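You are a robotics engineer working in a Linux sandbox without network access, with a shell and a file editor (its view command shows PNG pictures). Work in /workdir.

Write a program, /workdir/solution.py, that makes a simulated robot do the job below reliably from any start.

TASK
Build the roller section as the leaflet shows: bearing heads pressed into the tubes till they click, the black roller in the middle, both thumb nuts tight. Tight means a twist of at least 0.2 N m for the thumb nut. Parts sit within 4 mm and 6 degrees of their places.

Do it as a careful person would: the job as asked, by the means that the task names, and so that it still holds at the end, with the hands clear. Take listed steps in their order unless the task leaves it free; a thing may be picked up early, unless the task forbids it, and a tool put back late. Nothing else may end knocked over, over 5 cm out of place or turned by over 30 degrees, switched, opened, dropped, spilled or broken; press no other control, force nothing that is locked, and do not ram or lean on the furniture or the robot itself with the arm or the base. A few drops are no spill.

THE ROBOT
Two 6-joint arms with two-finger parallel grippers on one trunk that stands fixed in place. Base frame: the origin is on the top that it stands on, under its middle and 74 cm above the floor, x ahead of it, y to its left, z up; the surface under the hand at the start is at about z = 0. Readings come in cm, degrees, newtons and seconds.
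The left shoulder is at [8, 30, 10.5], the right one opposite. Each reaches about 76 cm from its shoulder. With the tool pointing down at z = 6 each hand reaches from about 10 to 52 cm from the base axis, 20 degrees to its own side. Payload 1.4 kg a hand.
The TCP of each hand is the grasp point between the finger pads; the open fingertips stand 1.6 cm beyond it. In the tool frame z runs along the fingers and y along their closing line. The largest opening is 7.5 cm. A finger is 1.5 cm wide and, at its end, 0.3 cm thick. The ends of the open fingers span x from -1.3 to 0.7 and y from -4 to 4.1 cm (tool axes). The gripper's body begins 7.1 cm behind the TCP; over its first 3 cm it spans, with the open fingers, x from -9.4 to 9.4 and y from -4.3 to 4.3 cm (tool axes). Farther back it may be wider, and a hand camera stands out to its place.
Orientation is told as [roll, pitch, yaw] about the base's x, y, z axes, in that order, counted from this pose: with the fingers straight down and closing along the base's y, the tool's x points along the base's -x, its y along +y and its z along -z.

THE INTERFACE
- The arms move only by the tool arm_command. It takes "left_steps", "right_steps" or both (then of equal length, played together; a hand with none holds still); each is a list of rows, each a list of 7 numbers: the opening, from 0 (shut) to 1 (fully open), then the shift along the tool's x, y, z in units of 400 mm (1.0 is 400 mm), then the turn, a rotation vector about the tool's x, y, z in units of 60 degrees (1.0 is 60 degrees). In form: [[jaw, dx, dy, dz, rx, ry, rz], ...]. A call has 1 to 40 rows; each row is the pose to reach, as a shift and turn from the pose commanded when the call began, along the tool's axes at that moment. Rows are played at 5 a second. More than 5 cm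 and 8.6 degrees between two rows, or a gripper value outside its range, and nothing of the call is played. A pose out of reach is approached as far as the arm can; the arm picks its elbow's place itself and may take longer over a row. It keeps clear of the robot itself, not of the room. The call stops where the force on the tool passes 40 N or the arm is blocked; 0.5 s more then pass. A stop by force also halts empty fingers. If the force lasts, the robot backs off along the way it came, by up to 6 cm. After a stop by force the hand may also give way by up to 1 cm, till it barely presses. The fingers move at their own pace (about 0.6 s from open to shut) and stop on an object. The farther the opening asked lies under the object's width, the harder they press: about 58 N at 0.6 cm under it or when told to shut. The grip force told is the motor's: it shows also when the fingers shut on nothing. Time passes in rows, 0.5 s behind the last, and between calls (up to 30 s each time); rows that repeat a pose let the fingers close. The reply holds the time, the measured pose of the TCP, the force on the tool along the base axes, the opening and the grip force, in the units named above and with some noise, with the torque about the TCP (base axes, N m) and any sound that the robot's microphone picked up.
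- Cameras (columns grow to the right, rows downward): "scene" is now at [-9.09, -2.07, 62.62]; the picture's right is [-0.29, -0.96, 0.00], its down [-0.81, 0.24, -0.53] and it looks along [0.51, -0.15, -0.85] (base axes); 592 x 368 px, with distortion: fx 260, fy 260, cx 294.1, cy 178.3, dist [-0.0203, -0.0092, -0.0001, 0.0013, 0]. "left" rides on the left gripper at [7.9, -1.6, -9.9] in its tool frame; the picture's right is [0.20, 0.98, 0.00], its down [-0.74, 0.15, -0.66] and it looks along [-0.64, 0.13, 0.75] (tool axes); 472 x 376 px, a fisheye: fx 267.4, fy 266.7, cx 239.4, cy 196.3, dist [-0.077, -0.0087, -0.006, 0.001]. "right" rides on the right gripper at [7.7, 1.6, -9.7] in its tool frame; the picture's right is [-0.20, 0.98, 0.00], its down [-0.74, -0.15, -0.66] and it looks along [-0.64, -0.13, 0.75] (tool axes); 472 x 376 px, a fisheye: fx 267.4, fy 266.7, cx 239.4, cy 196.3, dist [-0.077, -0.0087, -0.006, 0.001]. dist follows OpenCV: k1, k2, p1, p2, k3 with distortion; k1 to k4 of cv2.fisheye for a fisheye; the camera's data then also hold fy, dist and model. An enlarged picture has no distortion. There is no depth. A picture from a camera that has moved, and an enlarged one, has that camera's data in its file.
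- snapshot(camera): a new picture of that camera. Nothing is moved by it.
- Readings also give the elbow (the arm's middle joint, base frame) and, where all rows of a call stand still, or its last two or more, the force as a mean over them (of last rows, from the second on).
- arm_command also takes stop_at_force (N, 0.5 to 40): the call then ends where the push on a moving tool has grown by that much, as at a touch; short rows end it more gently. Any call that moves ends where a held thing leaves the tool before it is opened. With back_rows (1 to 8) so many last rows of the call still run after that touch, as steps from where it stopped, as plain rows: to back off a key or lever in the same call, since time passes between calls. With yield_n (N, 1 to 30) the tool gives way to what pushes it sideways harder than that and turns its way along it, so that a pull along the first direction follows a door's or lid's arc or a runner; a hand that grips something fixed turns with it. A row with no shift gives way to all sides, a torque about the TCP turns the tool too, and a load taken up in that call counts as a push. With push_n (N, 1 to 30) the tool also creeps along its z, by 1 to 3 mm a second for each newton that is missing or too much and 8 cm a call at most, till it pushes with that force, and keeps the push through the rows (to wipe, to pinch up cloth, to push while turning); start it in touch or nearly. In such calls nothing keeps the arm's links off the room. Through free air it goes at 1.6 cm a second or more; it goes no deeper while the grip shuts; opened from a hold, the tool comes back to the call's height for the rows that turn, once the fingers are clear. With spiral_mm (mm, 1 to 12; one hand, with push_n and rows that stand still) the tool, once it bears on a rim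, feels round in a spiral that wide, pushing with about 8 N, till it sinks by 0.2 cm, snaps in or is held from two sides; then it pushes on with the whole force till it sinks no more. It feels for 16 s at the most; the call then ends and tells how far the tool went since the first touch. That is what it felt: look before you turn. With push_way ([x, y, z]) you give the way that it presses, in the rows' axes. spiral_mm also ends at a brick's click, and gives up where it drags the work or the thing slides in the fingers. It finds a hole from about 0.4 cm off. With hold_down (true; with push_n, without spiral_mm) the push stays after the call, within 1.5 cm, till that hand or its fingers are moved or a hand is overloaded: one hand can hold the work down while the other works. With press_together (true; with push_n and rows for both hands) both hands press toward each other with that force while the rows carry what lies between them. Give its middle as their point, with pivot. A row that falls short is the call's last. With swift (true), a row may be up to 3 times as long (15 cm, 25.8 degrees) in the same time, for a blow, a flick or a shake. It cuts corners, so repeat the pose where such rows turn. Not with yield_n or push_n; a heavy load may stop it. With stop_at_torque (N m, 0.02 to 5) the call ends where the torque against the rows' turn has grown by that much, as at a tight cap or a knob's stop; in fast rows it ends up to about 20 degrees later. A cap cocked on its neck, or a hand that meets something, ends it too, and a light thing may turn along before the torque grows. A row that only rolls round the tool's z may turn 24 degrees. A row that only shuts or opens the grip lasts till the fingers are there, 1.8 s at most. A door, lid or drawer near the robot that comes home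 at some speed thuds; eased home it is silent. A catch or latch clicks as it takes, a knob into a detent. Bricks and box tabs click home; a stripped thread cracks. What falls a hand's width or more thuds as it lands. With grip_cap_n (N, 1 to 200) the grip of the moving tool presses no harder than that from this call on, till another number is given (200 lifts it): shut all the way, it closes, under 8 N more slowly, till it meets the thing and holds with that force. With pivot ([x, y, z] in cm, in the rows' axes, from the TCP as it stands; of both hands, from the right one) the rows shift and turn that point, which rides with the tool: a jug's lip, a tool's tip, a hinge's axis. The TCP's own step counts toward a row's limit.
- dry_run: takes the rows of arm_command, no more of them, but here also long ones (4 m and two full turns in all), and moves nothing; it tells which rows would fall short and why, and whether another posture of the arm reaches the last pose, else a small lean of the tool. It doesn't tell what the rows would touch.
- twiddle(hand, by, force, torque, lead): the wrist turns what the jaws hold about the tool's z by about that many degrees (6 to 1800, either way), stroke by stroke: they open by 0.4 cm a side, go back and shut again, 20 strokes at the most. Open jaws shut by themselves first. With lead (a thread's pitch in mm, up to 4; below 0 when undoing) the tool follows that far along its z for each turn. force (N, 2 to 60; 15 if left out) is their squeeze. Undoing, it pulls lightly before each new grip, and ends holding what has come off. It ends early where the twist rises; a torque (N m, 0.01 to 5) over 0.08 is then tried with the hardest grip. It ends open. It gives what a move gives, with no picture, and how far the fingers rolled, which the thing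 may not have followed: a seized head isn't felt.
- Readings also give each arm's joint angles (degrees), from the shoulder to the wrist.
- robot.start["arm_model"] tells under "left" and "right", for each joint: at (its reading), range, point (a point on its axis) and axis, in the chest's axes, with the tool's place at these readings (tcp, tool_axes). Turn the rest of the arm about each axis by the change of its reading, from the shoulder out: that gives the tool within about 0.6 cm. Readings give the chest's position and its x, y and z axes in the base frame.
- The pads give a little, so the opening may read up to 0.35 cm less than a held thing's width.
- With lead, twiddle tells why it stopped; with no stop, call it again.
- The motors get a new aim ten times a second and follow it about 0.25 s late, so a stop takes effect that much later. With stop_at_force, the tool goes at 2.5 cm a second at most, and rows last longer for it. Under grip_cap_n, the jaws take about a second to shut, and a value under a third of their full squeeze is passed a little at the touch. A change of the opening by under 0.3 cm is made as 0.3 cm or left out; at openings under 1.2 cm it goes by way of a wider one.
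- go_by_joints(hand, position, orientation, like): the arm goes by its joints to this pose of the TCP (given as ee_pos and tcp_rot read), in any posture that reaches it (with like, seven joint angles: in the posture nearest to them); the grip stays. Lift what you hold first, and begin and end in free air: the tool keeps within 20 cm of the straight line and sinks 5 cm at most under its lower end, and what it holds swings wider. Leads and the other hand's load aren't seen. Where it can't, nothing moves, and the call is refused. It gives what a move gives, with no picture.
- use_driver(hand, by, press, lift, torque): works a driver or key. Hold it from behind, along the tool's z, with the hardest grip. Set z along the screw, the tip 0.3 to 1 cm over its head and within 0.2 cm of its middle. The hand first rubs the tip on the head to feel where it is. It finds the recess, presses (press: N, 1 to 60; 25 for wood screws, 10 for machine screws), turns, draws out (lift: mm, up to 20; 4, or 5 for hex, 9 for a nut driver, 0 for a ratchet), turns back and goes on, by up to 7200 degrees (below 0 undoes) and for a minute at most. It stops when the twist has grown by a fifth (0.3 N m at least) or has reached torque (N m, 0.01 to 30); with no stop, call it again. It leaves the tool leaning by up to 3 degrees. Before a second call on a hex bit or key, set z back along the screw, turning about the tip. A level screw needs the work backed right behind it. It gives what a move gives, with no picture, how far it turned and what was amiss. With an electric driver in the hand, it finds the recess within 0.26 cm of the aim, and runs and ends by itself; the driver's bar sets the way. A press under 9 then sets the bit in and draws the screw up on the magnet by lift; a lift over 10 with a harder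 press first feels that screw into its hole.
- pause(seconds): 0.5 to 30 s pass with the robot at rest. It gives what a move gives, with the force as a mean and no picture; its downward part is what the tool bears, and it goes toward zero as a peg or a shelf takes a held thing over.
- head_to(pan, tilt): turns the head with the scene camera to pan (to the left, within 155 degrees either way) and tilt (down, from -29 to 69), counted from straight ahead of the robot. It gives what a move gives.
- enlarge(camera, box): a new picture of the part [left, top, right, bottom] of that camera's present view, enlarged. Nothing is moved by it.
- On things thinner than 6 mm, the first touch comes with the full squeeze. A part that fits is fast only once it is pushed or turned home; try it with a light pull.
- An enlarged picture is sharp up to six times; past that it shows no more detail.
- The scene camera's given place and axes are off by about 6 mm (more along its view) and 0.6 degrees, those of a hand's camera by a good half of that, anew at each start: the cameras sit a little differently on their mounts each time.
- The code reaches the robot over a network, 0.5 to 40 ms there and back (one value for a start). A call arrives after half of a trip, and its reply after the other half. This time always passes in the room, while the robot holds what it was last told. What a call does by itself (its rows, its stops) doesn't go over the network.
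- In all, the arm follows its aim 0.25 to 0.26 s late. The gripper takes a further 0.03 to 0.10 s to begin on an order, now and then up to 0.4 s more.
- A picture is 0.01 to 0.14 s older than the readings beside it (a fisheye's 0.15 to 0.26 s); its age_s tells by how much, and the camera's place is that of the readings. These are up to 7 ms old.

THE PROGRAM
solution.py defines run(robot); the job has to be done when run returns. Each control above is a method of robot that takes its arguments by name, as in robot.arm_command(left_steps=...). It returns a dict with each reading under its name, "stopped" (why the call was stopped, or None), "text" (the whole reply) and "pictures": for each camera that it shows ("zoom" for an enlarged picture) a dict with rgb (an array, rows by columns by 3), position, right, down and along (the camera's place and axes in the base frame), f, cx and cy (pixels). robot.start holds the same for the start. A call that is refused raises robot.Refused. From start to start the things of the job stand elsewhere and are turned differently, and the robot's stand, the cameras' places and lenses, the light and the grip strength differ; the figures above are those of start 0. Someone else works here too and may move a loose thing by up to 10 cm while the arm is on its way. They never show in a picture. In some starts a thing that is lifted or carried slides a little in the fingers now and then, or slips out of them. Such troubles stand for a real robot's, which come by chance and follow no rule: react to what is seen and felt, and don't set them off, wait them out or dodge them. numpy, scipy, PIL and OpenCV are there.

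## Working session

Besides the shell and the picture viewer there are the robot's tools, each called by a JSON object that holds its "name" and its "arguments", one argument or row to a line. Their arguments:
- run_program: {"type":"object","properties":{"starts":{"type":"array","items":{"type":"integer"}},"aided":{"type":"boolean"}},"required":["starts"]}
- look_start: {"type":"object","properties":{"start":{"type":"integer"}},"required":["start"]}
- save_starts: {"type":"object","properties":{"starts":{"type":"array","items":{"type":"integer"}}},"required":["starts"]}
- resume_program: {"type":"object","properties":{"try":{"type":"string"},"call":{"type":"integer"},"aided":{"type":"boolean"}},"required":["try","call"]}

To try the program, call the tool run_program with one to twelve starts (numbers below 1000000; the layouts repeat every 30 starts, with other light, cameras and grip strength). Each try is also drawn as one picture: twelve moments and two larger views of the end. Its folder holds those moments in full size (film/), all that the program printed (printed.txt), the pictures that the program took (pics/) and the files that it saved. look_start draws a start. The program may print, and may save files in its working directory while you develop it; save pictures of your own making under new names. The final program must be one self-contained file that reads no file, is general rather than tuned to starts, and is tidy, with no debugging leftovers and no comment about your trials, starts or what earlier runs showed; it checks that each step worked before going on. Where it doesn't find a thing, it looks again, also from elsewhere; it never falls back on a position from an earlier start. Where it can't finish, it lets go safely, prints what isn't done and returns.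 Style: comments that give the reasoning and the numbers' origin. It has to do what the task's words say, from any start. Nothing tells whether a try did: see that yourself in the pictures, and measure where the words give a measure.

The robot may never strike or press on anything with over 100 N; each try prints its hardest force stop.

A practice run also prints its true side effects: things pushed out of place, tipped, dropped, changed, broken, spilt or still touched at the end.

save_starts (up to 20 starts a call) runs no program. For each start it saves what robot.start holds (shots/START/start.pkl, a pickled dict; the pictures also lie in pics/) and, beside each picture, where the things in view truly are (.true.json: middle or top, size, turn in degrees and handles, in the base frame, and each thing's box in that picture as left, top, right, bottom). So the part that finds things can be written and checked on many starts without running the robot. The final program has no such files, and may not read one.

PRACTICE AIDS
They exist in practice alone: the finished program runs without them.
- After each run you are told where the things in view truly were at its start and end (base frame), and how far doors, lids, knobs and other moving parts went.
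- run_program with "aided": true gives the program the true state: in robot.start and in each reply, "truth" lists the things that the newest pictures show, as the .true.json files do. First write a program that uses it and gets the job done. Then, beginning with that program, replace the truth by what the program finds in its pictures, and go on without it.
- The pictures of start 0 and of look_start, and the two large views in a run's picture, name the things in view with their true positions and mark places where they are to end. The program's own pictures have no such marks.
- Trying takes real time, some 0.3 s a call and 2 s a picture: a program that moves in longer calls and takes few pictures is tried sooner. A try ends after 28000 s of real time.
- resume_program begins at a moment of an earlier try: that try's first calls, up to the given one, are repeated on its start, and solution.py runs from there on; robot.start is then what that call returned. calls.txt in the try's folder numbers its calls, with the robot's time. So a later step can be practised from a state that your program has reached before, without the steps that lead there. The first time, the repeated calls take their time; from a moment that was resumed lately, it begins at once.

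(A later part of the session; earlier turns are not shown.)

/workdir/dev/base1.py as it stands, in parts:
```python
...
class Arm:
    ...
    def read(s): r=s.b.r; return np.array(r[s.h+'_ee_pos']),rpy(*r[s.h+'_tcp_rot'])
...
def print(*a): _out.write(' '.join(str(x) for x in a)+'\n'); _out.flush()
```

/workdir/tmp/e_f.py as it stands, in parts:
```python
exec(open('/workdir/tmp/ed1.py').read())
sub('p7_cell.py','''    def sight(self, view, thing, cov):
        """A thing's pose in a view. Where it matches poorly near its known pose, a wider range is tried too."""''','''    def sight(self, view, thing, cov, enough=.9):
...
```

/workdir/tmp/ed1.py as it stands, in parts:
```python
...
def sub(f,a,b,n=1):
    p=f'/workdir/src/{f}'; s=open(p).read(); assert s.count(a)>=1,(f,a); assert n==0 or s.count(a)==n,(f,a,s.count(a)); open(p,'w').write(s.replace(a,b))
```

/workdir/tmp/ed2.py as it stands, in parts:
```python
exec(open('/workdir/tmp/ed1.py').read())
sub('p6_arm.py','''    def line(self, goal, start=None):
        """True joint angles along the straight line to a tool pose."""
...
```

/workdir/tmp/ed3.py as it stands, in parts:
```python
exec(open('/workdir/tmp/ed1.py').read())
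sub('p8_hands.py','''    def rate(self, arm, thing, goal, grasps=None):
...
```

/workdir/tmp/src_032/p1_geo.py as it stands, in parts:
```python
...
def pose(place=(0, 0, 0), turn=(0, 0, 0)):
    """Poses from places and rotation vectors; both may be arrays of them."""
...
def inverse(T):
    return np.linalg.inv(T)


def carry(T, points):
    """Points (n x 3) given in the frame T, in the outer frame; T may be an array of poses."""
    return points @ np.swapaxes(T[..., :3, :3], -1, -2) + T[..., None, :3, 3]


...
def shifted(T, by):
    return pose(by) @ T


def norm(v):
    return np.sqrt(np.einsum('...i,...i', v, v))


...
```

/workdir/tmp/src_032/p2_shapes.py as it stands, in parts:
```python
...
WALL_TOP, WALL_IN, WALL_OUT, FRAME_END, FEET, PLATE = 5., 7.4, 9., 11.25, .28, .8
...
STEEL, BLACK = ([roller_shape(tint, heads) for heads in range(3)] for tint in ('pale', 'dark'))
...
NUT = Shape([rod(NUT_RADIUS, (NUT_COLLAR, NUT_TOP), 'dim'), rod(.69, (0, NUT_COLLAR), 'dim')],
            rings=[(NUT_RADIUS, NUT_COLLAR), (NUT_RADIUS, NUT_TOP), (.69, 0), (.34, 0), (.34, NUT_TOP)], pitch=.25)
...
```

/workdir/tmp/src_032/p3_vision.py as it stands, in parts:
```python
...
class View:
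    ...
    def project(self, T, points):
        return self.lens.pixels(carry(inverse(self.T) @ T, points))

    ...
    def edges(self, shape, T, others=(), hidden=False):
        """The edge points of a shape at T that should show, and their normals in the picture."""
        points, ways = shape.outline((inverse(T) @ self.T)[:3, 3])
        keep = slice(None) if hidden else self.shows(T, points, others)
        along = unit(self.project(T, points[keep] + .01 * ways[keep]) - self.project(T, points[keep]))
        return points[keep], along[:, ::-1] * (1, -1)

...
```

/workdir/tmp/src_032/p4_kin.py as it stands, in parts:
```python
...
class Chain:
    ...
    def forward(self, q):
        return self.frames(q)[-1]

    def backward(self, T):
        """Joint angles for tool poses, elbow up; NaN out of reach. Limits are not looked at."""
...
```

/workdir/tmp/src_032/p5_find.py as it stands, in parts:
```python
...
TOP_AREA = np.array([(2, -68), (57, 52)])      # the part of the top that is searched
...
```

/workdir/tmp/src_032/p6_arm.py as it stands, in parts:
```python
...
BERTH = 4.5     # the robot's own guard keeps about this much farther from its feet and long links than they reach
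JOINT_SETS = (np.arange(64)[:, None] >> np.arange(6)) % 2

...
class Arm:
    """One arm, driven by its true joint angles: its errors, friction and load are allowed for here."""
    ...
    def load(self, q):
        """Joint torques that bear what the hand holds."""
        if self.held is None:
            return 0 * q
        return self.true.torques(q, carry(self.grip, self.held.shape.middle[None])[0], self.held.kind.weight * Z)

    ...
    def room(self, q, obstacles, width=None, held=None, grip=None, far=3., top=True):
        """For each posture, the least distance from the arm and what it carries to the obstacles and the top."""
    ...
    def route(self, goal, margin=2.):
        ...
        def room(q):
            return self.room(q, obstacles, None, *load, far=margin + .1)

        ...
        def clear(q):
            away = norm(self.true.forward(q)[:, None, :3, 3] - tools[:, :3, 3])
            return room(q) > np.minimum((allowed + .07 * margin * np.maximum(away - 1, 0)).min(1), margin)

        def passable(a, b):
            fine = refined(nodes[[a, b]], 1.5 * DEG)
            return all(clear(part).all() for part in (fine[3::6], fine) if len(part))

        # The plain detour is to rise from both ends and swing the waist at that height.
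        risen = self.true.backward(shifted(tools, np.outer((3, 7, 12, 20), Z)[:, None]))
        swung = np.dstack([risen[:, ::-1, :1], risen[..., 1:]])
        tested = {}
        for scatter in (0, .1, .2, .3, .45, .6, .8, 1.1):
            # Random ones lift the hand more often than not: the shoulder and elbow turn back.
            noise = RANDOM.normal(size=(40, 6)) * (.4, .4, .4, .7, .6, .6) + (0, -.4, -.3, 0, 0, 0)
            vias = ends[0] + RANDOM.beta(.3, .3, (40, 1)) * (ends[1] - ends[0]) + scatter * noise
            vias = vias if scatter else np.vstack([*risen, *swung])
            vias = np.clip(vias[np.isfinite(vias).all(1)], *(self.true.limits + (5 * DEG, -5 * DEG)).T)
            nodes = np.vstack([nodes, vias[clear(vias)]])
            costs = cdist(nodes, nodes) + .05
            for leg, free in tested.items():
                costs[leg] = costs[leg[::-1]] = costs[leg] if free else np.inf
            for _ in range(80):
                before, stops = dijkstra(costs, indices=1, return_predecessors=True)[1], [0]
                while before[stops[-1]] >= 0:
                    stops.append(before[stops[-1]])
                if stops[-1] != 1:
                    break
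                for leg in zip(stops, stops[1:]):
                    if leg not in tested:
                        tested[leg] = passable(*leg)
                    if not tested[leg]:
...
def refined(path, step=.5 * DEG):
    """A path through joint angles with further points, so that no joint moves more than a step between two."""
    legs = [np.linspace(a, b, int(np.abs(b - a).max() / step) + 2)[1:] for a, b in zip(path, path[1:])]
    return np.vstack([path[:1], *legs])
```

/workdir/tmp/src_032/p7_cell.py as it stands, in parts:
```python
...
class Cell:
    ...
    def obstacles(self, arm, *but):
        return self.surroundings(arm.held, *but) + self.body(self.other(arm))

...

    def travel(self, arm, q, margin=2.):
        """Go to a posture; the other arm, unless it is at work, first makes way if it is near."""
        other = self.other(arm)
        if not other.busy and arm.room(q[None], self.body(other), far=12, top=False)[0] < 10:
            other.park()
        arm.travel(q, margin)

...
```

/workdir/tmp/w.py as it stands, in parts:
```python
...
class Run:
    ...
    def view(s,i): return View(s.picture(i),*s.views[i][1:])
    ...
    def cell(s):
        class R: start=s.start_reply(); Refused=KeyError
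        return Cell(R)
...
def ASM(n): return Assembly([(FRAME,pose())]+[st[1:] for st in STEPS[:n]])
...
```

```bash
cd /workdir && export OMP_NUM_THREADS=1; python - <<'E'
exec(open('/workdir/tmp/w.py').read())
R=Run('032_start43'); v=R.view(83)
im=v.rgb[...,::-1].copy(); print(im.shape)
p=v.project(pose(),np.array([[8.8,-17.6,2.5]]))[0]; print(p)
a=cv2.resize(im,None,fx=.6,fy=.6,interpolation=cv2.INTER_AREA)
cv2.imwrite('tmp/m.png',a)
E
sed -n 1,208p src/p2_shapes.py | grep -n "STEEL\|BLACK\|tube\|tint" 
```

```text
(620, 1947, 3)
[1229.92  615.9 ]
3:def box(xs, ys, zs, tint=None):
5:    return (low + high) / 2, (high - low) / 2, False, tint
8:def rod(radius, zs, tint=None, at=(0, 0)):
9:    return np.r_[at, np.mean(zs)], np.array([radius, radius, (zs[1] - zs[0]) / 2]), True, tint
49:        self.tints = np.repeat([solid[3] for solid in solids], [len(p) for p in patches])
113:        self.tints = np.concatenate([shape.tints for shape, *_ in self.parts])
165:# Head: z runs from the plug to the axle, from the face of the flange that meets the tube.
174:def roller_shape(tint, heads):
175:    """A tube with no head, with one at its +z end, or with two."""
176:    solids, rings = [rod(TUBE_RADIUS, (-TUBE_END, TUBE_END), tint)], []
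178:        solids += [rod(radius, np.sort(end * (TUBE_END + np.array(zs))), tint) for radius, zs, tint in HEAD_RODS]
185:STEEL, BLACK = ([roller_shape(tint, heads) for heads in range(3)] for tint in ('pale', 'dark'))
```

View /workdir/tmp/m.png

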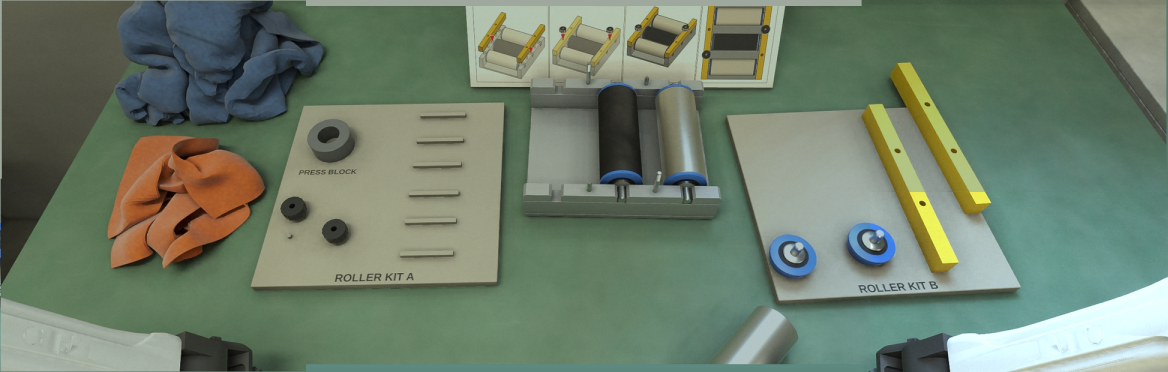

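```bash
cd /workdir && export OMP_NUM_THREADS=1 && cat tmp/ed1.py && python - <<'E'
s=open('tmp/fake.py').read()
head,tail=s.split("for s in map(int,sys.argv[1:]):")
hook='''
import types
_m=sys.modules['_sol']=types.ModuleType('_sol')
for _k,_l in (('STEEL',STEEL),('BLACK',BLACK)):
    for _i,_s in enumerate(_l): _s.key=f'{_k}[{_i}]'
for _k in ('FRAME','HEAD','GUIDE','NUT','BOARD','BLOCK','STUD_END','LEAFLET','LEAFLET_FOOT'): globals()[_k].key=_k
class _P(pickle.Pickler):
    def persistent_id(s,o):
        if isinstance(o,Shape) and hasattr(o,'key'): return o.key
        if isinstance(o,Assembly): return f'ASM({len(o.parts)-1})'
        if isinstance(o,Fake): return 'None'
import os; os.makedirs('/workdir/tmp/routes',exist_ok=True)
_route=Arm.route; CNT=[0]
def route(a,goal,margin=2.):
    if sys._getframe(1).f_code.co_name=='travel':
        CNT[0]+=1; r=c.reply; c.reply={k:v for k,v in r.items() if k!='pictures'}
        with open(f'/workdir/tmp/routes/{s}_{CNT[0]:04d}_{"L" if a.held else "E"}.pkl','wb') as f: _P(f).dump((a,goal,margin))
        c.reply=r
    return _route(a,goal,margin)
Arm.route=route
'''
open('tmp/fake_r.py','w').write(head+hook+"for s in map(int,sys.argv[1:]):"+tail)
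E
(python tmp/fake_r.py 0 2 4 12 > tmp/fa.txt 2>&1 &  python tmp/fake_r.py 7 10 13 17 > tmp/fb.txt 2>&1; wait); cut -c1-60 tmp/fa.txt tmp/fb.txt; ls tmp/routes | wc -l; du -sh tmp/routes
```

```text
import re
def sub(f,a,b,n=1):
    p=f'/workdir/src/{f}'; s=open(p).read(); assert s.count(a)>=1,(f,a); assert n==0 or s.count(a)==n,(f,a,s.count(a)); open(p,'w').write(s.replace(a,b))
0 ok sim 865 cpu 42 mem 131 | ^Rh1 ^Lt2 vLt2 vRh1 | vLt4 ^Rh
2 ok sim 926 cpu 58 mem 263 | ^Rh1 ^Lt2 vLt2 vRh2 | vLt4 ^Rh
4 ok sim 894 cpu 46 mem 263 | ^Rh1 ^Lt2 vLt2 vRh2 | vLt3 ^Rh
12 ok sim 874 cpu 47 mem 263 | ^Rh1 ^Lt1 vLt2 vRh1 | vLt2 ^R
7 ok sim 907 cpu 44 mem 135 | ^Rh1 ^Lt2 vLt1 vRh2 | vLt4 ^Rh
10 ok sim 890 cpu 48 mem 135 | ^Rh1 ^Lt1 vLt2 vRh2 | vLt2 ^R
13 ok sim 918 cpu 44 mem 135 | ^Rh1 ^Lt2 vLt1 vRh2 | vLt2 ^R
17 ok sim 907 cpu 52 mem 266 | ^Rh1 ^Lt2 vLt2 vRh2 | vLt3 ^R
565
26M	tmp/routes
```

```bash
cd /workdir && export OMP_NUM_THREADS=1 && cat > tmp/o3.py <<'E'
exec(open('/workdir/tmp/w.py').read())
class U(pickle.Unpickler):
    def persistent_load(s,k): return eval(k)
    def find_class(s,m,n): return globals()[n] if m=='__main__' else super().find_class(m,n)
rows=[]; fs=sorted(glob.glob(f'tmp/routes/*_{sys.argv[1]}.pkl'))[::int(sys.argv[2]) if len(sys.argv)>2 else 1]
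for f in fs:
    a,goal,margin=U(open(f,'rb')).load(); t=time.process_time()
    try: p=a.route(goal,margin)
    except Setback: print(f,'fails'); continue
    t=time.process_time()-t; fine=refined(p); P=a.true.forward(fine)[:,:3,3]
    out=norm(P[:,:2]-np.clip(P[:,:2],(12,-45),(48,35))); load=(a.held.shape,a.grip) if a.held else (None,None)
    rows.append((P[:,2].max(),P[:,2].max()-P[[0,-1],2].max(),P[:,2].mean(),out.max()-out[[0,-1]].max(),norm(np.diff(p,axis=0)).sum(),len(p),t,a.room(fine[len(fine)//4:-len(fine)//4:3],a.cell.obstacles(a),None,*load).min()))
    if a.held and rows[-1][1]>11: print(f,a.held.name,np.array(rows[-1]),P[0],P[-1])
A=np.array(rows); print(len(A),'zmax over mean out len nodes cpu room')
for k in (10,50,75,90,97,100): print(k,np.percentile(A,k,axis=0))
print('mean',A.mean(0))
E
python tmp/o3.py L & python tmp/o3.py E 2 > tmp/a.txt; wait; cat tmp/a.txt
```

```text
tmp/routes/0_0006_L.pkl steel tube [22.65 12.   15.28  0.    3.45  4.    0.17  3.  ] [23.67 -3.91 10.65] [37.85 17.3   6.7 ]
tmp/routes/0_0009_L.pkl steel tube [34.34 20.39 20.98  0.    3.44  3.    0.12  3.  ] [37.87 11.2   7.35] [21.96 -8.04 13.95]
tmp/routes/0_0012_L.pkl steel tube [33.36 20.39 20.2   0.    3.4   3.    0.11  3.  ] [21.92 -7.9  12.97] [37.95 11.3   6.7 ]
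tmp/routes/0_0021_L.pkl black tube [22.8  12.   15.35  0.    3.45  4.    0.17  3.  ] [23.78 -3.96 10.8 ] [37.85 17.3   6.7 ]
tmp/routes/0_0024_L.pkl black tube [34.34 20.39 21.    0.    3.43  3.    0.11  3.  ] [37.93 11.21  7.4 ] [21.96 -8.04 13.95]
tmp/routes/0_0027_L.pkl black tube [33.54 20.39 20.31  0.    3.41  3.    0.11  3.  ] [21.86 -8.   13.15] [37.95 11.3   6.7 ]
tmp/routes/0_0033_L.pkl steel tube [31.5  20.   20.    0.    3.66  3.    0.16  3.  ] [45.69 17.56  7.57] [23.95 -4.   11.5 ]
tmp/routes/0_0036_L.pkl steel tube [22.65 12.   15.28  0.    3.45  4.    0.16  3.  ] [23.67 -3.91 10.65] [37.85 17.3   6.7 ]
tmp/routes/0_0039_L.pkl steel tube [34.34 20.39 20.98  0.    3.44  3.    0.11  3.  ] [37.87 11.2   7.35] [21.96 -8.04 13.95]
tmp/routes/10_0074_L.pkl steel tube [31.74 20.24 18.66  0.    2.95  4.    0.13  3.  ] [34.12 17.35  7.69] [19.95 -8.   11.5 ]
tmp/routes/10_0077_L.pkl steel tube [30.77 20.24 17.87  0.    2.89  3.    0.19  2.88] [19.69 -7.86 10.53] [34.1 17.5  6.7]
tmp/routes/10_0080_L.pkl steel tube [32.91 20.46 19.75  0.    3.6   3.    0.16  2.95] [34.15 21.98  7.45] [19.96 -8.03 12.45]
tmp/routes/10_0083_L.pkl steel tube [31.72 20.37 18.83  0.    2.96  3.    0.19  3.  ] [19.82 -7.82 11.35] [34.1 17.5  6.7]
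tmp/routes/10_0089_L.pkl black tube [31.5  20.   18.    0.    3.02  4.    0.27  2.06] [26.13 17.49  7.78] [19.95 -8.   11.5 ]
tmp/routes/10_0092_L.pkl black tube [22.72 12.   14.35  0.    3.29  4.    0.12  2.  ] [19.79 -7.92 10.72] [26.3 23.6  6.7]
tmp/routes/10_0095_L.pkl black tube [24.78 12.33 14.61  0.    2.62  3.    0.09  2.15] [26.15 18.99  7.53] [19.96 -8.03 12.45]
tmp/routes/10_0098_L.pkl black tube [31.91 20.33 18.62  0.    2.71  3.    0.15  3.  ] [19.84 -7.91 11.59] [26.12 19.1   6.7 ]
tmp/routes/10_0105_L.pkl steel tube [31.5  20.   19.33  0.    3.49  3.    0.1   2.37] [42.23 23.57  7.63] [19.95 -8.   11.5 ]
tmp/routes/10_0108_L.pkl steel tube [30.53 20.   17.81  0.    3.35  3.    0.16  3.  ] [19.69 -7.86 10.53] [26.3 23.6  6.7]
tmp/routes/10_0111_L.pkl steel tube [24.78 12.33 14.6   0.    2.62  3.    0.09  2.12] [26.13 18.97  7.49] [19.96 -8.03 12.45]
tmp/routes/10_0114_L.pkl steel tube [31.68 20.33 18.47  0.    2.7   3.    0.17  3.  ] [19.82 -7.82 11.35] [26.12 19.1   6.7 ]
tmp/routes/12_0210_L.pkl steel tube [31.68 20.18 18.86  0.    3.07  4.    0.12  2.64] [37.83 21.54  7.67] [23.95 -4.   11.5 ]
tmp/routes/12_0213_L.pkl steel tube [31.   20.35 18.84  0.    3.56  4.    0.21  3.  ] [23.67 -3.91 10.65] [37.8 27.7  6.7]
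tmp/routes/12_0217_L.pkl steel tube [32.85 20.4  19.82  0.    3.2   4.    0.13  3.  ] [37.76 23.05  7.4 ] [21.96 -8.03 12.45]
tmp/routes/12_0220_L.pkl steel tube [31.73 20.4  18.88  0.    3.18  4.    0.18  3.  ] [21.82 -7.82 11.33] [37.78 23.2   6.7 ]
tmp/routes/12_0226_L.pkl black tube [31.5  20.   18.61  0.    3.05  5.    0.22  2.34] [29.85 21.49  7.77] [23.95 -4.   11.5 ]
tmp/routes/12_0229_L.pkl black tube [22.8  12.   14.62  0.    3.25  4.    0.12  2.87] [23.78 -3.96 10.8 ] [29.8 27.6  6.7]
tmp/routes/12_0233_L.pkl black tube [24.82 12.37 15.38  0.    2.86  4.    0.13  2.73] [29.81 22.99  7.52] [21.96 -8.03 12.45]
tmp/routes/12_0236_L.pkl black tube [31.93 20.37 18.5   0.    2.9   4.    0.17  3.  ] [21.82 -7.91 11.57] [29.78 23.1   6.7 ]
tmp/routes/12_0238_L.pkl black tube [19.54 11.66 14.12  0.    1.66  3.    0.07  3.  ] [29.77 24.53  7.54] [39.65  1.3   7.89]
tmp/routes/12_0242_L.pkl steel tube [31.5  20.   19.79  0.    3.6   4.    0.1   3.  ] [45.72 27.98  7.59] [23.95 -4.   11.5 ]
tmp/routes/12_0245_L.pkl steel tube [22.65 12.   14.55  0.    3.25  4.    0.12  3.  ] [23.67 -3.91 10.65] [29.8 27.6  6.7]
tmp/routes/12_0249_L.pkl steel tube [24.82 12.37 15.37  0.    2.85  4.    0.13  2.71] [29.79 22.97  7.48] [21.96 -8.03 12.45]
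tmp/routes/13_0144_L.pkl steel tube [23.5  12.   15.19  0.    3.34  5.    0.19  3.  ] [32.37 18.8   7.73] [23.95 -8.01 11.5 ]
tmp/routes/13_0147_L.pkl steel tube [22.43 12.   14.22  0.    3.3   4.    0.17  2.6 ] [23.72 -7.87 10.43] [32.5 18.8  6.7]
tmp/routes/13_0150_L.pkl steel tube [32.45 20.   19.23  0.    2.79  4.    0.15  3.  ] [32.44 14.17  7.4 ] [23.96 -8.03 12.45]
tmp/routes/13_0153_L.pkl steel tube [31.31 20.   18.41  0.    2.75  3.    0.11  3.  ] [23.8  -7.84 11.31] [32.48 14.3   6.7 ]
tmp/routes/13_0156_L.pkl steel tube [19.9  12.   14.22  0.    2.24  3.    0.1   3.  ] [32.25 15.58  7.02] [ 37.07 -14.25   7.9 ]
tmp/routes/13_0160_L.pkl black tube [31.5  20.   18.37  0.    2.85  6.    0.25  2.77] [24.5  12.47  7.75] [23.95 -8.01 11.5 ]
tmp/routes/13_0163_L.pkl black tube [22.66 12.   14.33  0.    3.3   4.    0.13  2.58] [23.78 -7.94 10.66] [32.5 18.8  6.7]
tmp/routes/13_0166_L.pkl black tube [32.45 20.   19.24  0.    2.79  4.    0.13  3.  ] [32.48 14.18  7.45] [23.96 -8.03 12.45]
tmp/routes/13_0169_L.pkl black tube [31.55 20.   18.36  0.    2.74  4.    0.24  3.  ] [23.81 -7.92 11.55] [24.5 12.6  6.7]
tmp/routes/13_0176_L.pkl steel tube [31.5  20.   18.91  0.    3.46  4.    0.2   3.  ] [40.36 18.97  7.64] [23.95 -8.01 11.5 ]
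tmp/routes/13_0179_L.pkl steel tube [22.43 12.   14.22  0.    3.3   4.    0.16  2.6 ] [23.72 -7.87 10.43] [32.5 18.8  6.7]
tmp/routes/13_0183_L.pkl steel tube [32.45 20.   19.23  0.    2.79  4.    0.17  3.  ] [32.44 14.17  7.4 ] [23.96 -8.03 12.45]
tmp/routes/13_0186_L.pkl steel tube [31.65 20.35 19.96  0.    3.27  4.    0.17  3.  ] [23.8  -7.84 11.31] [38.83  0.73  7.93]
tmp/routes/17_0218_L.pkl steel tube [31.96 20.46 19.99  0.    3.68  4.    0.19  3.  ] [37.78 32.15  7.69] [19.95 -8.   11.5 ]
tmp/routes/17_0221_L.pkl steel tube [30.99 20.46 19.07  0.    3.65  4.    0.22  3.  ] [19.69 -7.86 10.53] [37.85 32.    6.7 ]
tmp/routes/17_0225_L.pkl steel tube [29.87 20.42 17.41  0.    3.09  3.    0.15  3.  ] [37.75 30.35  7.41] [19.95 -8.01  9.45]
tmp/routes/17_0228_L.pkl steel tube [28.8  20.42 16.51  0.    3.08  3.    0.17  3.  ] [19.72 -7.73  8.38] [37.75 30.5   6.7 ]
tmp/routes/17_0235_L.pkl black tube [31.5  20.   19.09  0.    3.56  4.    0.19  2.31] [29.8  32.1   7.79] [19.95 -8.   11.5 ]
tmp/routes/17_0238_L.pkl black tube [31.19 20.46 19.2   0.    3.66  4.    0.21  3.  ] [19.79 -7.92 10.72] [37.85 32.    6.7 ]
tmp/routes/17_0241_L.pkl black tube [29.87 20.42 17.42  0.    3.09  3.    0.14  3.  ] [37.79 30.37  7.45] [19.95 -8.01  9.45]
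tmp/routes/17_0244_L.pkl black tube [29.03 20.42 16.65  0.    3.08  3.    0.16  3.  ] [19.77 -7.84  8.61] [37.75 30.5   6.7 ]
tmp/routes/17_0251_L.pkl steel tube [23.5  12.   16.07  0.    3.72  4.    0.12  2.63] [45.77 32.18  7.59] [19.95 -8.   11.5 ]
tmp/routes/17_0254_L.pkl steel tube [30.99 20.46 19.07  0.    3.65  4.    0.2   3.  ] [19.69 -7.86 10.53] [37.85 32.    6.7 ]
tmp/routes/17_0258_L.pkl steel tube [29.87 20.42 17.41  0.    3.09  3.    0.17  3.  ] [37.75 30.35  7.41] [19.95 -8.01  9.45]
tmp/routes/17_0261_L.pkl steel tube [28.38 20.   16.71  0.    2.48  3.    0.15  3.  ] [19.72 -7.73  8.38] [29.94 10.49  7.89]
tmp/routes/17_0274_L.pkl side guide [33.63 12.   19.52  0.    2.81  3.    0.05  3.  ] [ 35.17 -36.97   6.56] [34.72  8.44 21.63]
tmp/routes/2_0069_L.pkl steel tube [31.5  20.   18.66  0.    3.45  3.    0.11  3.  ] [37.72 17.68  7.67] [21.96 -8.03 11.5 ]
tmp/routes/2_0072_L.pkl steel tube [30.43 20.   17.7   0.    3.43  3.    0.13  2.38] [21.82 -7.83 10.43] [37.85 17.7   6.7 ]
tmp/routes/2_0075_L.pkl steel tube [32.45 20.   19.68  0.    3.05  3.    0.09  3.  ] [37.54 13.06  7.34] [21.96 -8.03 12.45]
tmp/routes/2_0078_L.pkl steel tube [31.33 20.   18.79  0.    3.61  4.    0.21  3.  ] [21.82 -7.82 11.33] [37.8 16.2  6.7]
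tmp/routes/2_0084_L.pkl black tube [31.5  20.   18.68  0.    2.78  3.    0.09  3.  ] [29.56 11.88  7.73] [21.96 -8.02 11.5 ]
tmp/routes/2_0087_L.pkl black tube [22.66 12.   13.97  0.    3.33  4.    0.12  2.26] [21.82 -7.92 10.66] [29.85 18.    6.7 ]
tmp/routes/2_0090_L.pkl black tube [32.45 20.   19.31  0.    2.73  3.    0.12  3.  ] [29.6  13.39  7.47] [21.96 -8.03 12.45]
tmp/routes/2_0093_L.pkl black tube [31.57 20.   18.56  0.    2.7   3.    0.11  3.  ] [21.82 -7.91 11.57] [29.6 13.5  6.7]
tmp/routes/2_0096_L.pkl black tube [19.92 12.02 14.1   0.    1.75  4.    0.12  3.  ] [29.48 13.41  7.25] [ 38.65 -10.5    7.9 ]
tmp/routes/2_0100_L.pkl steel tube [31.94 20.44 20.4   0.83  4.01  4.    0.22  3.  ] [45.71 17.26  7.56] [21.96 -8.03 11.5 ]
tmp/routes/2_0103_L.pkl steel tube [22.43 12.   13.85  0.    3.33  4.    0.12  2.21] [21.82 -7.83 10.43] [29.85 18.    6.7 ]
tmp/routes/2_0106_L.pkl steel tube [32.45 20.   19.3   0.    2.72  3.    0.11  3.  ] [29.57 13.37  7.42] [21.96 -8.03 12.45]
tmp/routes/2_0109_L.pkl steel tube [31.33 20.   18.41  0.    2.7   3.    0.11  3.  ] [21.82 -7.82 11.33] [29.6 13.5  6.7]
tmp/routes/4_0141_L.pkl steel tube [31.5  20.   19.1   0.    3.67  4.    0.18  2.17] [37.47 19.28  7.68] [21.96 -8.03 11.5 ]
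tmp/routes/4_0144_L.pkl steel tube [30.87 20.44 18.96  0.    3.8   4.    0.23  3.  ] [21.82 -7.83 10.43] [37.6 19.3  6.7]
tmp/routes/4_0147_L.pkl steel tube [32.45 20.   19.63  0.    3.03  3.    0.1   3.  ] [37.53 14.66  7.35] [21.96 -8.03 12.45]
tmp/routes/4_0150_L.pkl steel tube [23.33 12.   15.84  0.    3.71  4.    0.22  2.07] [21.82 -7.82 11.33] [37.62 17.8   6.7 ]
tmp/routes/4_0156_L.pkl black tube [31.5  20.   18.64  0.    2.77  3.    0.1   3.  ] [29.63 12.98  7.73] [21.96 -8.02 11.5 ]
tmp/routes/4_0159_L.pkl black tube [30.66 20.   17.53  0.    3.43  3.    0.14  2.47] [21.82 -7.92 10.66] [29.62 17.6   6.7 ]
tmp/routes/4_0162_L.pkl black tube [24.71 12.26 14.7   0.    2.67  3.    0.08  2.33] [29.61 12.99  7.47] [21.96 -8.03 12.45]
tmp/routes/4_0165_L.pkl black tube [31.83 20.26 18.68  0.    2.72  3.    0.14  3.  ] [21.82 -7.91 11.57] [29.6 13.1  6.7]
tmp/routes/4_0171_L.pkl steel tube [31.5  20.   19.57  0.    3.86  4.    0.19  2.07] [45.46 19.35  7.58] [21.96 -8.03 11.5 ]
tmp/routes/4_0174_L.pkl steel tube [30.43 20.   17.39  0.    3.42  3.    0.14  2.44] [21.82 -7.83 10.43] [29.62 17.6   6.7 ]
tmp/routes/4_0178_L.pkl steel tube [24.71 12.26 14.68  0.    2.67  3.    0.08  2.29] [29.57 12.97  7.42] [21.96 -8.03 12.45]
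tmp/routes/4_0181_L.pkl steel tube [31.59 20.26 18.53  0.    2.71  3.    0.15  3.  ] [21.82 -7.82 11.33] [29.6 13.1  6.7]
tmp/routes/7_0003_L.pkl steel tube [31.98 20.48 19.11  0.    3.61  3.    0.16  3.  ] [37.71 16.98  7.66] [ 19.95 -10.01  11.5 ]
tmp/routes/7_0006_L.pkl steel tube [30.88 20.48 18.13  0.    3.59  3.    0.2   3.  ] [19.77 -9.84 10.4 ] [37.85 17.    6.7 ]
tmp/routes/7_0009_L.pkl steel tube [34.2  20.25 20.48  0.    3.24  3.    0.13  3.  ] [37.67 10.9   7.35] [ 19.95 -10.    13.95]
tmp/routes/7_0012_L.pkl steel tube [33.17 20.25 19.67  0.    3.21  3.    0.18  3.  ] [19.7  -9.95 12.92] [37.75 11.    6.7 ]
tmp/routes/7_0018_L.pkl black tube [31.73 20.23 18.61  0.    2.78  3.    0.09  3.  ] [29.77 10.88  7.72] [ 19.95 -10.01  11.5 ]
tmp/routes/7_0021_L.pkl black tube [30.63 20.   17.66  0.    3.41  3.    0.17  3.  ] [19.8  -9.91 10.63] [29.85 17.    6.7 ]
tmp/routes/7_0024_L.pkl black tube [32.69 20.24 19.23  0.    2.71  3.    0.11  3.  ] [29.75 12.39  7.46] [ 19.95 -10.01  12.45]
tmp/routes/7_0027_L.pkl black tube [31.79 20.25 18.46  0.    2.69  3.    0.17  3.  ] [19.79 -9.91 11.54] [29.75 12.5   6.7 ]
tmp/routes/7_0033_L.pkl steel tube [31.5  20.   19.75  0.    3.86  4.    0.2   3.  ] [45.7  16.96  7.56] [ 19.95 -10.01  11.5 ]
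tmp/routes/7_0036_L.pkl steel tube [30.4  20.   17.52  0.    3.4   3.    0.16  3.  ] [19.77 -9.84 10.4 ] [29.85 17.    6.7 ]
tmp/routes/7_0040_L.pkl steel tube [32.69 20.24 19.21  0.    2.71  3.    0.11  3.  ] [29.72 12.37  7.41] [ 19.95 -10.01  12.45]
tmp/routes/7_0043_L.pkl steel tube [31.54 20.25 18.31  0.    2.68  3.    0.14  3.  ] [19.76 -9.83 11.3 ] [29.75 12.5   6.7 ]
tmp/routes/7_0045_L.pkl steel tube [29.77 21.87 18.8   0.    2.24  3.    0.15  3.  ] [29.68 15.49  7.48] [27.89 -8.97  7.9 ]
209 zmax over mean out len nodes cpu room
10 [13.33  0.22 11.27  0.    1.29  2.    0.02  1.89]
50 [22.99  6.67 16.53  0.    2.24  3.    0.08  3.  ]
75 [31.33 20.   18.66  0.    3.18  4.    0.14  3.  ]
90 [31.94 20.39 19.38  0.    3.47  4.    0.18  3.  ]
97 [33.31 20.46 20.15  0.02  3.68  4.    0.22  3.  ]
100 [34.34 21.87 21.    0.83  4.01  6.    0.27  3.  ]
mean [23.13  9.92 15.87  0.01  2.34  3.14  0.09  2.67]
178 zmax over mean out len nodes cpu room
10 [11.36  0.   10.32  0.    0.64  2.    0.01  2.17]
50 [13.32  0.08 12.67  0.    2.62  2.    0.02  3.  ]
75 [15.14  2.01 14.21  0.    2.91  3.    0.03  3.  ]
90 [20.15  3.   17.43  0.    3.1   3.    0.05  3.  ]
97 [22.1   6.9  18.6   0.    3.45  4.    0.06  3.  ]
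100 [27.56 14.26 20.75  0.05  3.79  4.    0.09  3.  ]
mean [14.47  1.18 13.06  0.    2.28  2.47  0.03  2.79]
```

```bash
cd /workdir && export OMP_NUM_THREADS=1 && python - <<'E'
exec(open('/workdir/tmp/ed1.py').read())
sub('p6_arm.py','''        # The plain detour is to rise from both ends and swing the waist at that height.
        risen = self.true.backward(shifted(tools, np.outer((3, 7, 12, 20), Z)[:, None]))
        swung = np.dstack([risen[:, ::-1, :1], risen[..., 1:]])
        tested = {}
''','''        # The plain detours rise from the direct way, or swing the waist before or after the other joints.
        direct = self.true.forward(np.linspace(*ends, 5))
        direct[:, 2, 3] = np.linspace(*tools[:, 2, 3], 5)
        risen = self.true.backward(shifted(direct, np.outer((3, 6, 9, 13, 20), Z)[:, None]))
        swung = np.dstack([risen[:, ::-4, :1], risen[:, ::4, 1:]])
        tested = {}
''')
sub('p6_arm.py','''            costs = cdist(nodes, nodes) + .05
''','''            costs = cdist(nodes, nodes) + .05
            if self.held:
                hazards = self.cell.hazard(self.true.forward(nodes)[:, :3, 3])
                costs *= 1 + (hazards + hazards[:, None]) / 2
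''')
sub('p7_cell.py','''    def travel(self, arm, q, margin=2.):''','''    def hazard(self, places):
        """How bad it would be to lose a thing at some places: it should fall a short way, and far from the top's edges."""
        aside = norm(places[:, :2] - np.clip(places[:, :2], *(TOP_AREA + [[12], [-12]])))
        return np.maximum(places[:, 2] - 10, 0) / 3 + aside / 3

    def travel(self, arm, q, margin=2.):''')
E
sed -i 's/rows\[-1\]\[1\]>11/rows[-1][1]>15/' tmp/o3.py
python tmp/o3.py L & python tmp/o3.py E 2 > tmp/a.txt; wait; cat tmp/a.txt
```

```text
209 zmax over mean out len nodes cpu room
10 [12.66  0.15 10.69  0.    1.08  2.    0.03  1.79]
50 [18.5   3.   13.76  0.    2.2   4.    0.14  2.37]
75 [19.37  6.69 15.25  0.    2.97  5.    0.27  3.  ]
90 [20.35  8.02 16.24  0.    3.17  6.    0.4   3.  ]
97 [22.35  8.46 18.61  0.    3.49  7.    0.48  3.  ]
100 [24.36 12.05 18.73  0.77  4.67  8.    0.59  3.  ]
mean [17.02  3.82 13.67  0.    2.19  4.15  0.18  2.43]
178 zmax over mean out len nodes cpu room
10 [11.54  0.    9.81  0.    0.62  2.    0.02  2.26]
50 [13.82  0.08 12.67  0.    2.58  2.    0.03  3.  ]
75 [14.69  1.6  14.17  0.    2.82  3.    0.05  3.  ]
90 [20.15  3.73 17.4   0.    3.04  3.    0.07  3.  ]
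97 [22.09  5.89 18.47  0.    3.24  3.    0.11  3.  ]
100 [23.16  9.86 19.08  0.    3.62  4.    0.14  3.  ]
mean [14.47  1.17 12.97  0.    2.23  2.41  0.04  2.82]
```

```bash
cd /workdir && cat dev/x11.py; ls runs/032_start43/ck*; sed -n 98,106p runs/032_start43/calls.txt; sed -n 130,208p src/p2_shapes.py
```

```text
def run(robot):
    c=restore(robot,RESUME); c.__class__=Job; c.call('pause',seconds=.5); c.heard=''
    STEPS[5:]=[]
    c.build(); c.wind_up(); print('done',c.done,c.heard)
runs/032_start43/ck1001.pkl
runs/032_start43/ck1155.pkl
runs/032_start43/ck1193.pkl
runs/032_start43/ck1405.pkl
runs/032_start43/ck174.pkl
runs/032_start43/ck260.pkl
runs/032_start43/ck317.pkl
runs/032_start43/ck375.pkl
runs/032_start43/ck435.pkl
runs/032_start43/ck47.pkl
runs/032_start43/ck493.pkl
runs/032_start43/ck715.pkl
runs/032_start43/ck770.pkl
runs/032_start43/ck80.pkl
runs/032_start43/ck831.pkl
runs/032_start43/ck903.pkl
runs/032_start43/ck965.pkl
98 173.1 s pause
99 173.1 s snapshot
100 179.8 s arm_command
101 180.9 s pause
102 182.1 s arm_command
103 183.2 s arm_command
104 185.7 s arm_command
105 186.4 s go_by_joints
106 193.0 s arm_command

# The kit's measures, taken from enlarged pictures of its parts.
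# Frame: x runs along its walls; it is the same when turned by half a turn.
WALL_TOP, WALL_IN, WALL_OUT, FRAME_END, FEET, PLATE = 5., 7.4, 9., 11.25, .28, .8
NOTCH_PITCH, NOTCH_HALF, NOTCH_FLOOR, NOTCH_BEVEL = 7.5, .55, 3.6, .3
STUD, STUD_TOP, PIN_TOP = np.array([3.75, -8.2, 0]), 8.7, 6.45


def frame_shape():
    profile = [(-FRAME_END, FEET), (-FRAME_END, WALL_TOP)]
    for middle in NOTCH_PITCH * np.arange(-1, 2):
        flank = [(NOTCH_HALF + NOTCH_BEVEL, WALL_TOP), (NOTCH_HALF, WALL_TOP - NOTCH_BEVEL), (NOTCH_HALF, NOTCH_FLOOR)]
        profile += [(middle - x, z) for x, z in flank] + [(middle + x, z) for x, z in flank[::-1]]
    profile += [(FRAME_END, WALL_TOP), (FRAME_END, FEET)]
    length = (-FRAME_END, FRAME_END)
    solids, lines = [box(length, (-WALL_OUT, WALL_OUT), (FEET, PLATE), 'plain')], []
    for side in (-1, 1):
        across = sorted((side * WALL_IN, side * WALL_OUT))
        solids.append(box(length, across, (FEET, NOTCH_FLOOR), 'plain'))
        for middle in NOTCH_PITCH * np.arange(-1.5, 2):
            ends = middle + np.array([-1, 1]) * (NOTCH_PITCH / 2 - NOTCH_HALF)
            solids.append(box(np.clip(ends, *length), across, (NOTCH_FLOOR, WALL_TOP - NOTCH_BEVEL)))
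            ends -= np.array([-1, 1]) * NOTCH_BEVEL
            solids.append(box(np.clip(ends, *length), across, (WALL_TOP - NOTCH_BEVEL, WALL_TOP), 'plain'))
        solids.append(rod(.28, (WALL_TOP, STUD_TOP), at=side * STUD[:2]))
        solids.append(rod(.3, (WALL_TOP, PIN_TOP - .2), at=side * STUD[:2] * (-1, 1)))
        for y in across:
            lines += [((a[0], y, a[1]), (b[0], y, b[1])) for a, b in zip(profile, profile[1:])]
        lines += [((x, across[0], z), (x, across[1], z)) for x, z in profile[1:-1]]
        lines += [((-FRAME_END, side * y, z), (FRAME_END, side * y, z)) for y, z in ((WALL_OUT, FEET), (WALL_IN, PLATE))]
        lines += [((side * FRAME_END, -y, z), (side * FRAME_END, y, z)) for y, z in ((WALL_OUT, FEET), (WALL_IN, PLATE))]
    return Shape(solids, lines=lines, pitch=.8)


FRAME = frame_shape()
# Head: z runs from the plug to the axle, from the face of the flange that meets the tube.
PLUG, FLANGE, HUB_TOP, AXLE_TOP, AXLE_RADIUS = 1.4, .35, .8, 2.45, .5
HEAD_RODS = [(2.5, (0, FLANGE), 'blue'), (1.2, (FLANGE, HUB_TOP - .1), None), (AXLE_RADIUS, (HUB_TOP - .1, AXLE_TOP - .1), None)]
HEAD_RINGS = [(2.5, 0), (2.5, FLANGE), (1.65, FLANGE + .06), (1.2, HUB_TOP - .1), (.4, AXLE_TOP)]
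HEAD = Shape([rod(*part) for part in HEAD_RODS] + [rod(2.24, (.2 - PLUG, 0), 'blue'), rod(2., (-PLUG, .2 - PLUG))],
             rings=HEAD_RINGS + [(2.02, -PLUG)], pitch=.35)
TUBE_RADIUS, TUBE_END = 2.5, 6.5


def roller_shape(tint, heads):
    """A tube with no head, with one at its +z end, or with two."""
    solids, rings = [rod(TUBE_RADIUS, (-TUBE_END, TUBE_END), tint)], []
    for end in (1, -1)[:heads]:
        solids += [rod(radius, np.sort(end * (TUBE_END + np.array(zs))), tint) for radius, zs, tint in HEAD_RODS]
        rings += [(radius, end * (TUBE_END + z)) for radius, z in HEAD_RINGS]
    for end in (1, -1)[heads:]:
        rings += [(TUBE_RADIUS, end * TUBE_END), (2.28, end * TUBE_END)]
    return Shape(solids, rings, pitch=.45)


STEEL, BLACK = ([roller_shape(tint, heads) for heads in range(3)] for tint in ('pale', 'dark'))
# Guide: z runs along it, x along its two holes.
GUIDE_HALF = np.array([1.2, .9, 11.25])
GUIDE = Shape([box(*np.outer(GUIDE_HALF, (-1, 1)), 'yellow')], lines=box_lines(np.zeros(3), GUIDE_HALF) + [
    (centre + .35 * a[[2, 0, 1]], centre + .35 * b[[2, 0, 1]])
    for centre in (x * X + z * Z for x in (-1.2, 1.2) for z in (-3.75, 3.75))
    for a, b in zip(circle(10), np.roll(circle(10), 1, 0))])
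# Nut: z runs from its collar to its knurled head, from the collar's face.
NUT_RADIUS, NUT_COLLAR, NUT_TOP = 1.31, .7, 1.8
NUT = Shape([rod(NUT_RADIUS, (NUT_COLLAR, NUT_TOP), 'dim'), rod(.69, (0, NUT_COLLAR), 'dim')],
            rings=[(NUT_RADIUS, NUT_COLLAR), (NUT_RADIUS, NUT_TOP), (.69, 0), (.34, 0), (.34, NUT_TOP)], pitch=.25)
# The end of a stud that stands out of its guide, from its tip. Only its outline tells; the thread's ridges all look alike.
STUD_END = Shape([rod(.28, (-1.1, -.15))], pitch=.05)
BOARD_TOP = 1.2
BOARD = Shape([box((-13, 13), (-13.5, 13.5), (0, BOARD_TOP), 'plain')],
              lines=box_lines(BOARD_TOP / 2 * Z, np.array([13, 13.5, BOARD_TOP / 2])), pitch=1.5)
# The leaflet, an A3 sheet on a board that leans back; the survey shows its lowest strip.
LEAFLET_LEAN = 28.5
LEAFLET_FOOT = Shape([box((0, .3), (-21.3, 21.3), (0, 8), 'pale')], pitch=1., lines=[
    (-21.3 * Y, 21.3 * Y), *((y * Y, y * Y + 8 * Z) for y in (-21.3, 21.3))])
LEAFLET = Shape([box((-.3, 15), (-21.6, 21.6), (-8, 30))], pitch=9)
BLOCK = Shape([rod(2.5, (0, 2.4), 'plain')], rings=[(2.5, 0), (2.5, 2.4), (1.3, 2.4)])
```

```bash
cd /workdir && export OMP_NUM_THREADS=1 && python - <<'E'
exec(open('/workdir/tmp/ed1.py').read())
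s=open('tmp/o3.py').read()
s=s.replace("rows.append((P[:,2].max(),","L=carry(inverse(a.cell.frame.T),P); over=(np.abs(L[1:,:2])<(FRAME_END,WALL_IN)).all(1)@norm(np.diff(P,axis=0)) if a.held and a.held.shape is NUT else np.nan\n    rows.append((P[:,2].max(),").replace(".min()))\n",".min(),over))\n").replace("np.percentile","np.nanpercentile").replace("A.mean(0)","np.nanmean(A,0)")
open('tmp/o3.py','w').write(s)
E
python tmp/o3.py L
python - <<'E'
exec(open('/workdir/tmp/ed1.py').read())
sub('p6_arm.py','''                hazards = self.cell.hazard(self.true.forward(nodes)[:, :3, 3])
                costs *= 1 + (hazards + hazards[:, None]) / 2
''','''                places = self.true.forward(nodes)[:, :3, 3]
                costs *= 1 + self.cell.hazard(np.linspace(places, places[:, None], 7)).mean(0)
''')
sub('p6_arm.py','''        risen = self.true.backward(shifted(direct, np.outer((3, 6, 9, 13, 20), Z)[:, None]))
''','''        risen = self.true.backward(shifted(direct, DETOURS[:, None]))
''')
sub('p6_arm.py','''JOINT_SETS =''','''DETOURS = np.array([(0, 0, z) for z in (3, 6, 9, 13, 20)] + [(x, 0, z) for x in (-6, 6) for z in (3, 8)])
JOINT_SETS =''')
sub('p7_cell.py','''        """How bad it would be to lose a thing at some places: it should fall a short way, and far from the top's edges."""
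        aside = norm(places[:, :2] - np.clip(places[:, :2], *(TOP_AREA + [[12], [-12]])))
        return np.maximum(places[:, 2] - 10, 0) / 3 + aside / 3
''','''        """How bad it would be to lose a thing at some places: high up, near the top's edges, or over the frame."""
        aside = norm(places[..., :2] - np.clip(places[..., :2], *(TOP_AREA + [[12], [-12]])))
        over_frame = (np.abs(carry(inverse(self.frame.T), places)[..., :2]) < (FRAME_END, WALL_IN)).all(-1)
        return (np.maximum(places[..., 2] - 10, 0) + aside) / 3 + 4 * over_frame
''')
E
python tmp/o3.py L & python tmp/o3.py E 2 > tmp/a.txt; wait; cat tmp/a.txt
```

```text
209 zmax over mean out len nodes cpu room
10 [12.66  0.15 10.69  0.    1.08  2.    0.03  1.79  0.  ]
50 [18.5   3.   13.76  0.    2.2   4.    0.13  2.37  6.74]
75 [19.37  6.69 15.25  0.    2.97  5.    0.26  3.   15.4 ]
90 [20.35  8.02 16.24  0.    3.17  6.    0.39  3.   15.83]
97 [22.35  8.46 18.61  0.    3.49  7.    0.48  3.   16.28]
100 [24.36 12.05 18.73  0.77  4.67  8.    0.56  3.   16.37]
mean [17.02  3.82 13.67  0.    2.19  4.15  0.17  2.43  8.05]
209 zmax over mean out len nodes cpu room
10 [12.45  0.02 10.4   0.    1.15  2.    0.03  1.76  0.  ]
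50 [14.7   2.04 12.02  0.    2.57  4.    0.13  2.4   6.74]
75 [18.6   3.8  14.56  0.    3.04  5.    0.25  3.   14.99]
90 [20.36  6.74 16.44  0.    3.89  5.    0.36  3.   15.21]
97 [21.6   7.04 18.61  0.03  4.63  6.    0.56  3.   15.49]
100 [23.15  8.86 19.69  0.77  4.72  6.    5.74  3.   15.59]
mean [15.87  2.66 12.82  0.01  2.36  3.84  0.3   2.43  7.35]
178 zmax over mean out len nodes cpu room
10 [11.54  0.    9.81  0.    0.62  2.    0.02  2.26   nan]
50 [13.89  0.09 12.71  0.    2.56  2.    0.03  3.     nan]
75 [15.73  2.81 14.24  0.    2.81  3.    0.04  3.     nan]
90 [20.15  4.3  17.26  0.    3.01  3.    0.08  3.     nan]
97 [21.67  7.17 18.21  0.    3.22  3.    0.13  3.     nan]
100 [22.2   7.68 19.08  0.    3.52  4.    0.16  3.     nan]
mean [14.66  1.36 13.06  0.    2.22  2.41  0.04  2.83   nan]
numpy/lib/_nanfunctions_impl.py:1617: RuntimeWarning: All-NaN slice encountered
  return fnb._ureduce(a,
/workdir/tmp/o3.py:17: RuntimeWarning: Mean of empty slice
  print('mean',np.nanmean(A,0))
```

```bash
cd /workdir && export OMP_NUM_THREADS=1 && sed 's/if a.held and rows\[-1\]\[1\]>15: print(f,a.held.name,np.array(rows\[-1\]),P\[0\],P\[-1\])/if a.held and (a.held.shape is NUT or t>1): print(f[11:],a.held.name,over,t,*carry(inverse(a.cell.frame.T),a.true.forward(p)[:,:3,3]).round(0))/' tmp/o3.py > tmp/o4.py; python tmp/o4.py L | cut -c1-200
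```

```text
0_0058_L.pkl thumb nut 14.990411222596546 0.027270409999999856 [-11.  30.   7.] [ 3. -9. 12.]
0_0063_L.pkl thumb nut 0.0 0.05408305000000002 [-13.  41.   6.] [-13.  41.   9.] [-4.  8. 13.]
10_0074_L.pkl steel tube nan 5.158135839 [ 2. 21.  8.] [-6. 12. 11.] [-13.  13.  15.] [-14.   0.  19.] [-14.   0.  14.] [-15.  -2.  12.]
10_0132_L.pkl thumb nut 13.612124579517785 0.03180062000000028 [ 2. 35.  7.] [13. 25. 12.] [ 3. -8. 12.]
10_0138_L.pkl thumb nut 0.0 0.029304989999999975 [-8. 43.  8.] [-4.  8. 13.]
12_0268_L.pkl thumb nut 15.594635114583511 0.03129513000000017 [-3. 39.  7.] [ 3. -8. 12.]
12_0274_L.pkl thumb nut 0.0 0.024419489999999655 [10. 33.  7.] [-4.  8. 13.]
13_0205_L.pkl thumb nut 14.674611908778797 0.02843219000000019 [-38. -10.   8.] [ 3. -8. 12.]
13_0211_L.pkl thumb nut 6.73642597867911 0.02875784000000081 [-32. -13.   7.] [-4.  8. 12.]
17_0225_L.pkl steel tube nan 4.332351029000002 [-1. 22.  7.] [ 1. 11. 11.] [-5. 11. 16.] [-26.  -5.  10.] [-14. -12.  11.] [-17. -18.   9.]
17_0228_L.pkl steel tube nan 5.153941038000003 [-17. -17.   8.] [-17. -17.  14.] [-18.  -1.   9.] [-7. 22. 15.] [-1. 22.  7.]
17_0241_L.pkl black tube nan 5.192522457999999 [-1. 22.  7.] [-7. 21. 10.] [-18.  -1.  10.] [-23. -18.  12.] [-17. -18.   9.]
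17_0244_L.pkl black tube nan 3.660107489000005 [-17. -17.   9.] [-17.  -1.  10.] [-10.  13.  17.] [-1. 22.  7.]
17_0258_L.pkl steel tube nan 4.947315388999996 [-1. 22.  7.] [-7. 21. 10.] [-18.  -1.  10.] [-23. -18.  12.] [-17. -18.   9.]
17_0280_L.pkl thumb nut 15.3797610305623 0.03503949999999634 [-9. 30.  7.] [ 4. 25. 12.] [ 3. -8. 12.]
17_0285_L.pkl thumb nut 0.0 0.05598145000000443 [-17.  38.   6.] [-7. 27. 13.] [-4.  8. 13.]
2_0127_L.pkl thumb nut 15.021580949031403 0.03103650999999985 [-6. 34.  7.] [-5. 24. 11.] [ 3. -8. 12.]
2_0132_L.pkl thumb nut 3.3363079580570414 0.050319129999998324 [ 2. 47.  6.] [ 2. 47.  9.] [-14.   6.  19.]
2_0135_L.pkl thumb nut 1.3471241875601339 0.038601420000006215 [-13.   4.  19.] [-9. 11. 17.] [-4.  8. 12.]
4_0199_L.pkl thumb nut 15.08869837674288 0.0289989300000002 [-4. 34.  7.] [-3. 25. 11.] [ 3. -8. 12.]
4_0204_L.pkl thumb nut 0.0 0.027720360000003552 [-7. 41.  8.] [-4.  8. 12.]
7_0061_L.pkl thumb nut 9.235403836968803 0.037096590000004426 [ 7. 33.  7.] [14. -0. 14.] [ 4. -8. 12.]
7_0067_L.pkl thumb nut 0.0 0.04216533999999683 [19. 36.  7.] [19. 36. 10.] [-4.  9. 12.]
209 zmax over mean out len nodes cpu room
10 [12.45  0.02 10.4   0.    1.15  2.    0.03  1.76  0.  ]
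50 [14.7   2.04 12.02  0.    2.57  4.    0.14  2.4   6.74]
75 [18.6   3.8  14.56  0.    3.04  5.    0.25  3.   14.99]
90 [20.36  6.74 16.44  0.    3.89  5.    0.37  3.   15.21]
97 [21.6   7.04 18.61  0.03  4.63  6.    0.54  3.   15.49]
100 [23.15  8.86 19.69  0.77  4.72  6.    5.19  3.   15.59]
mean [15.87  2.66 12.82  0.01  2.36  3.84  0.3   2.43  7.35]
```

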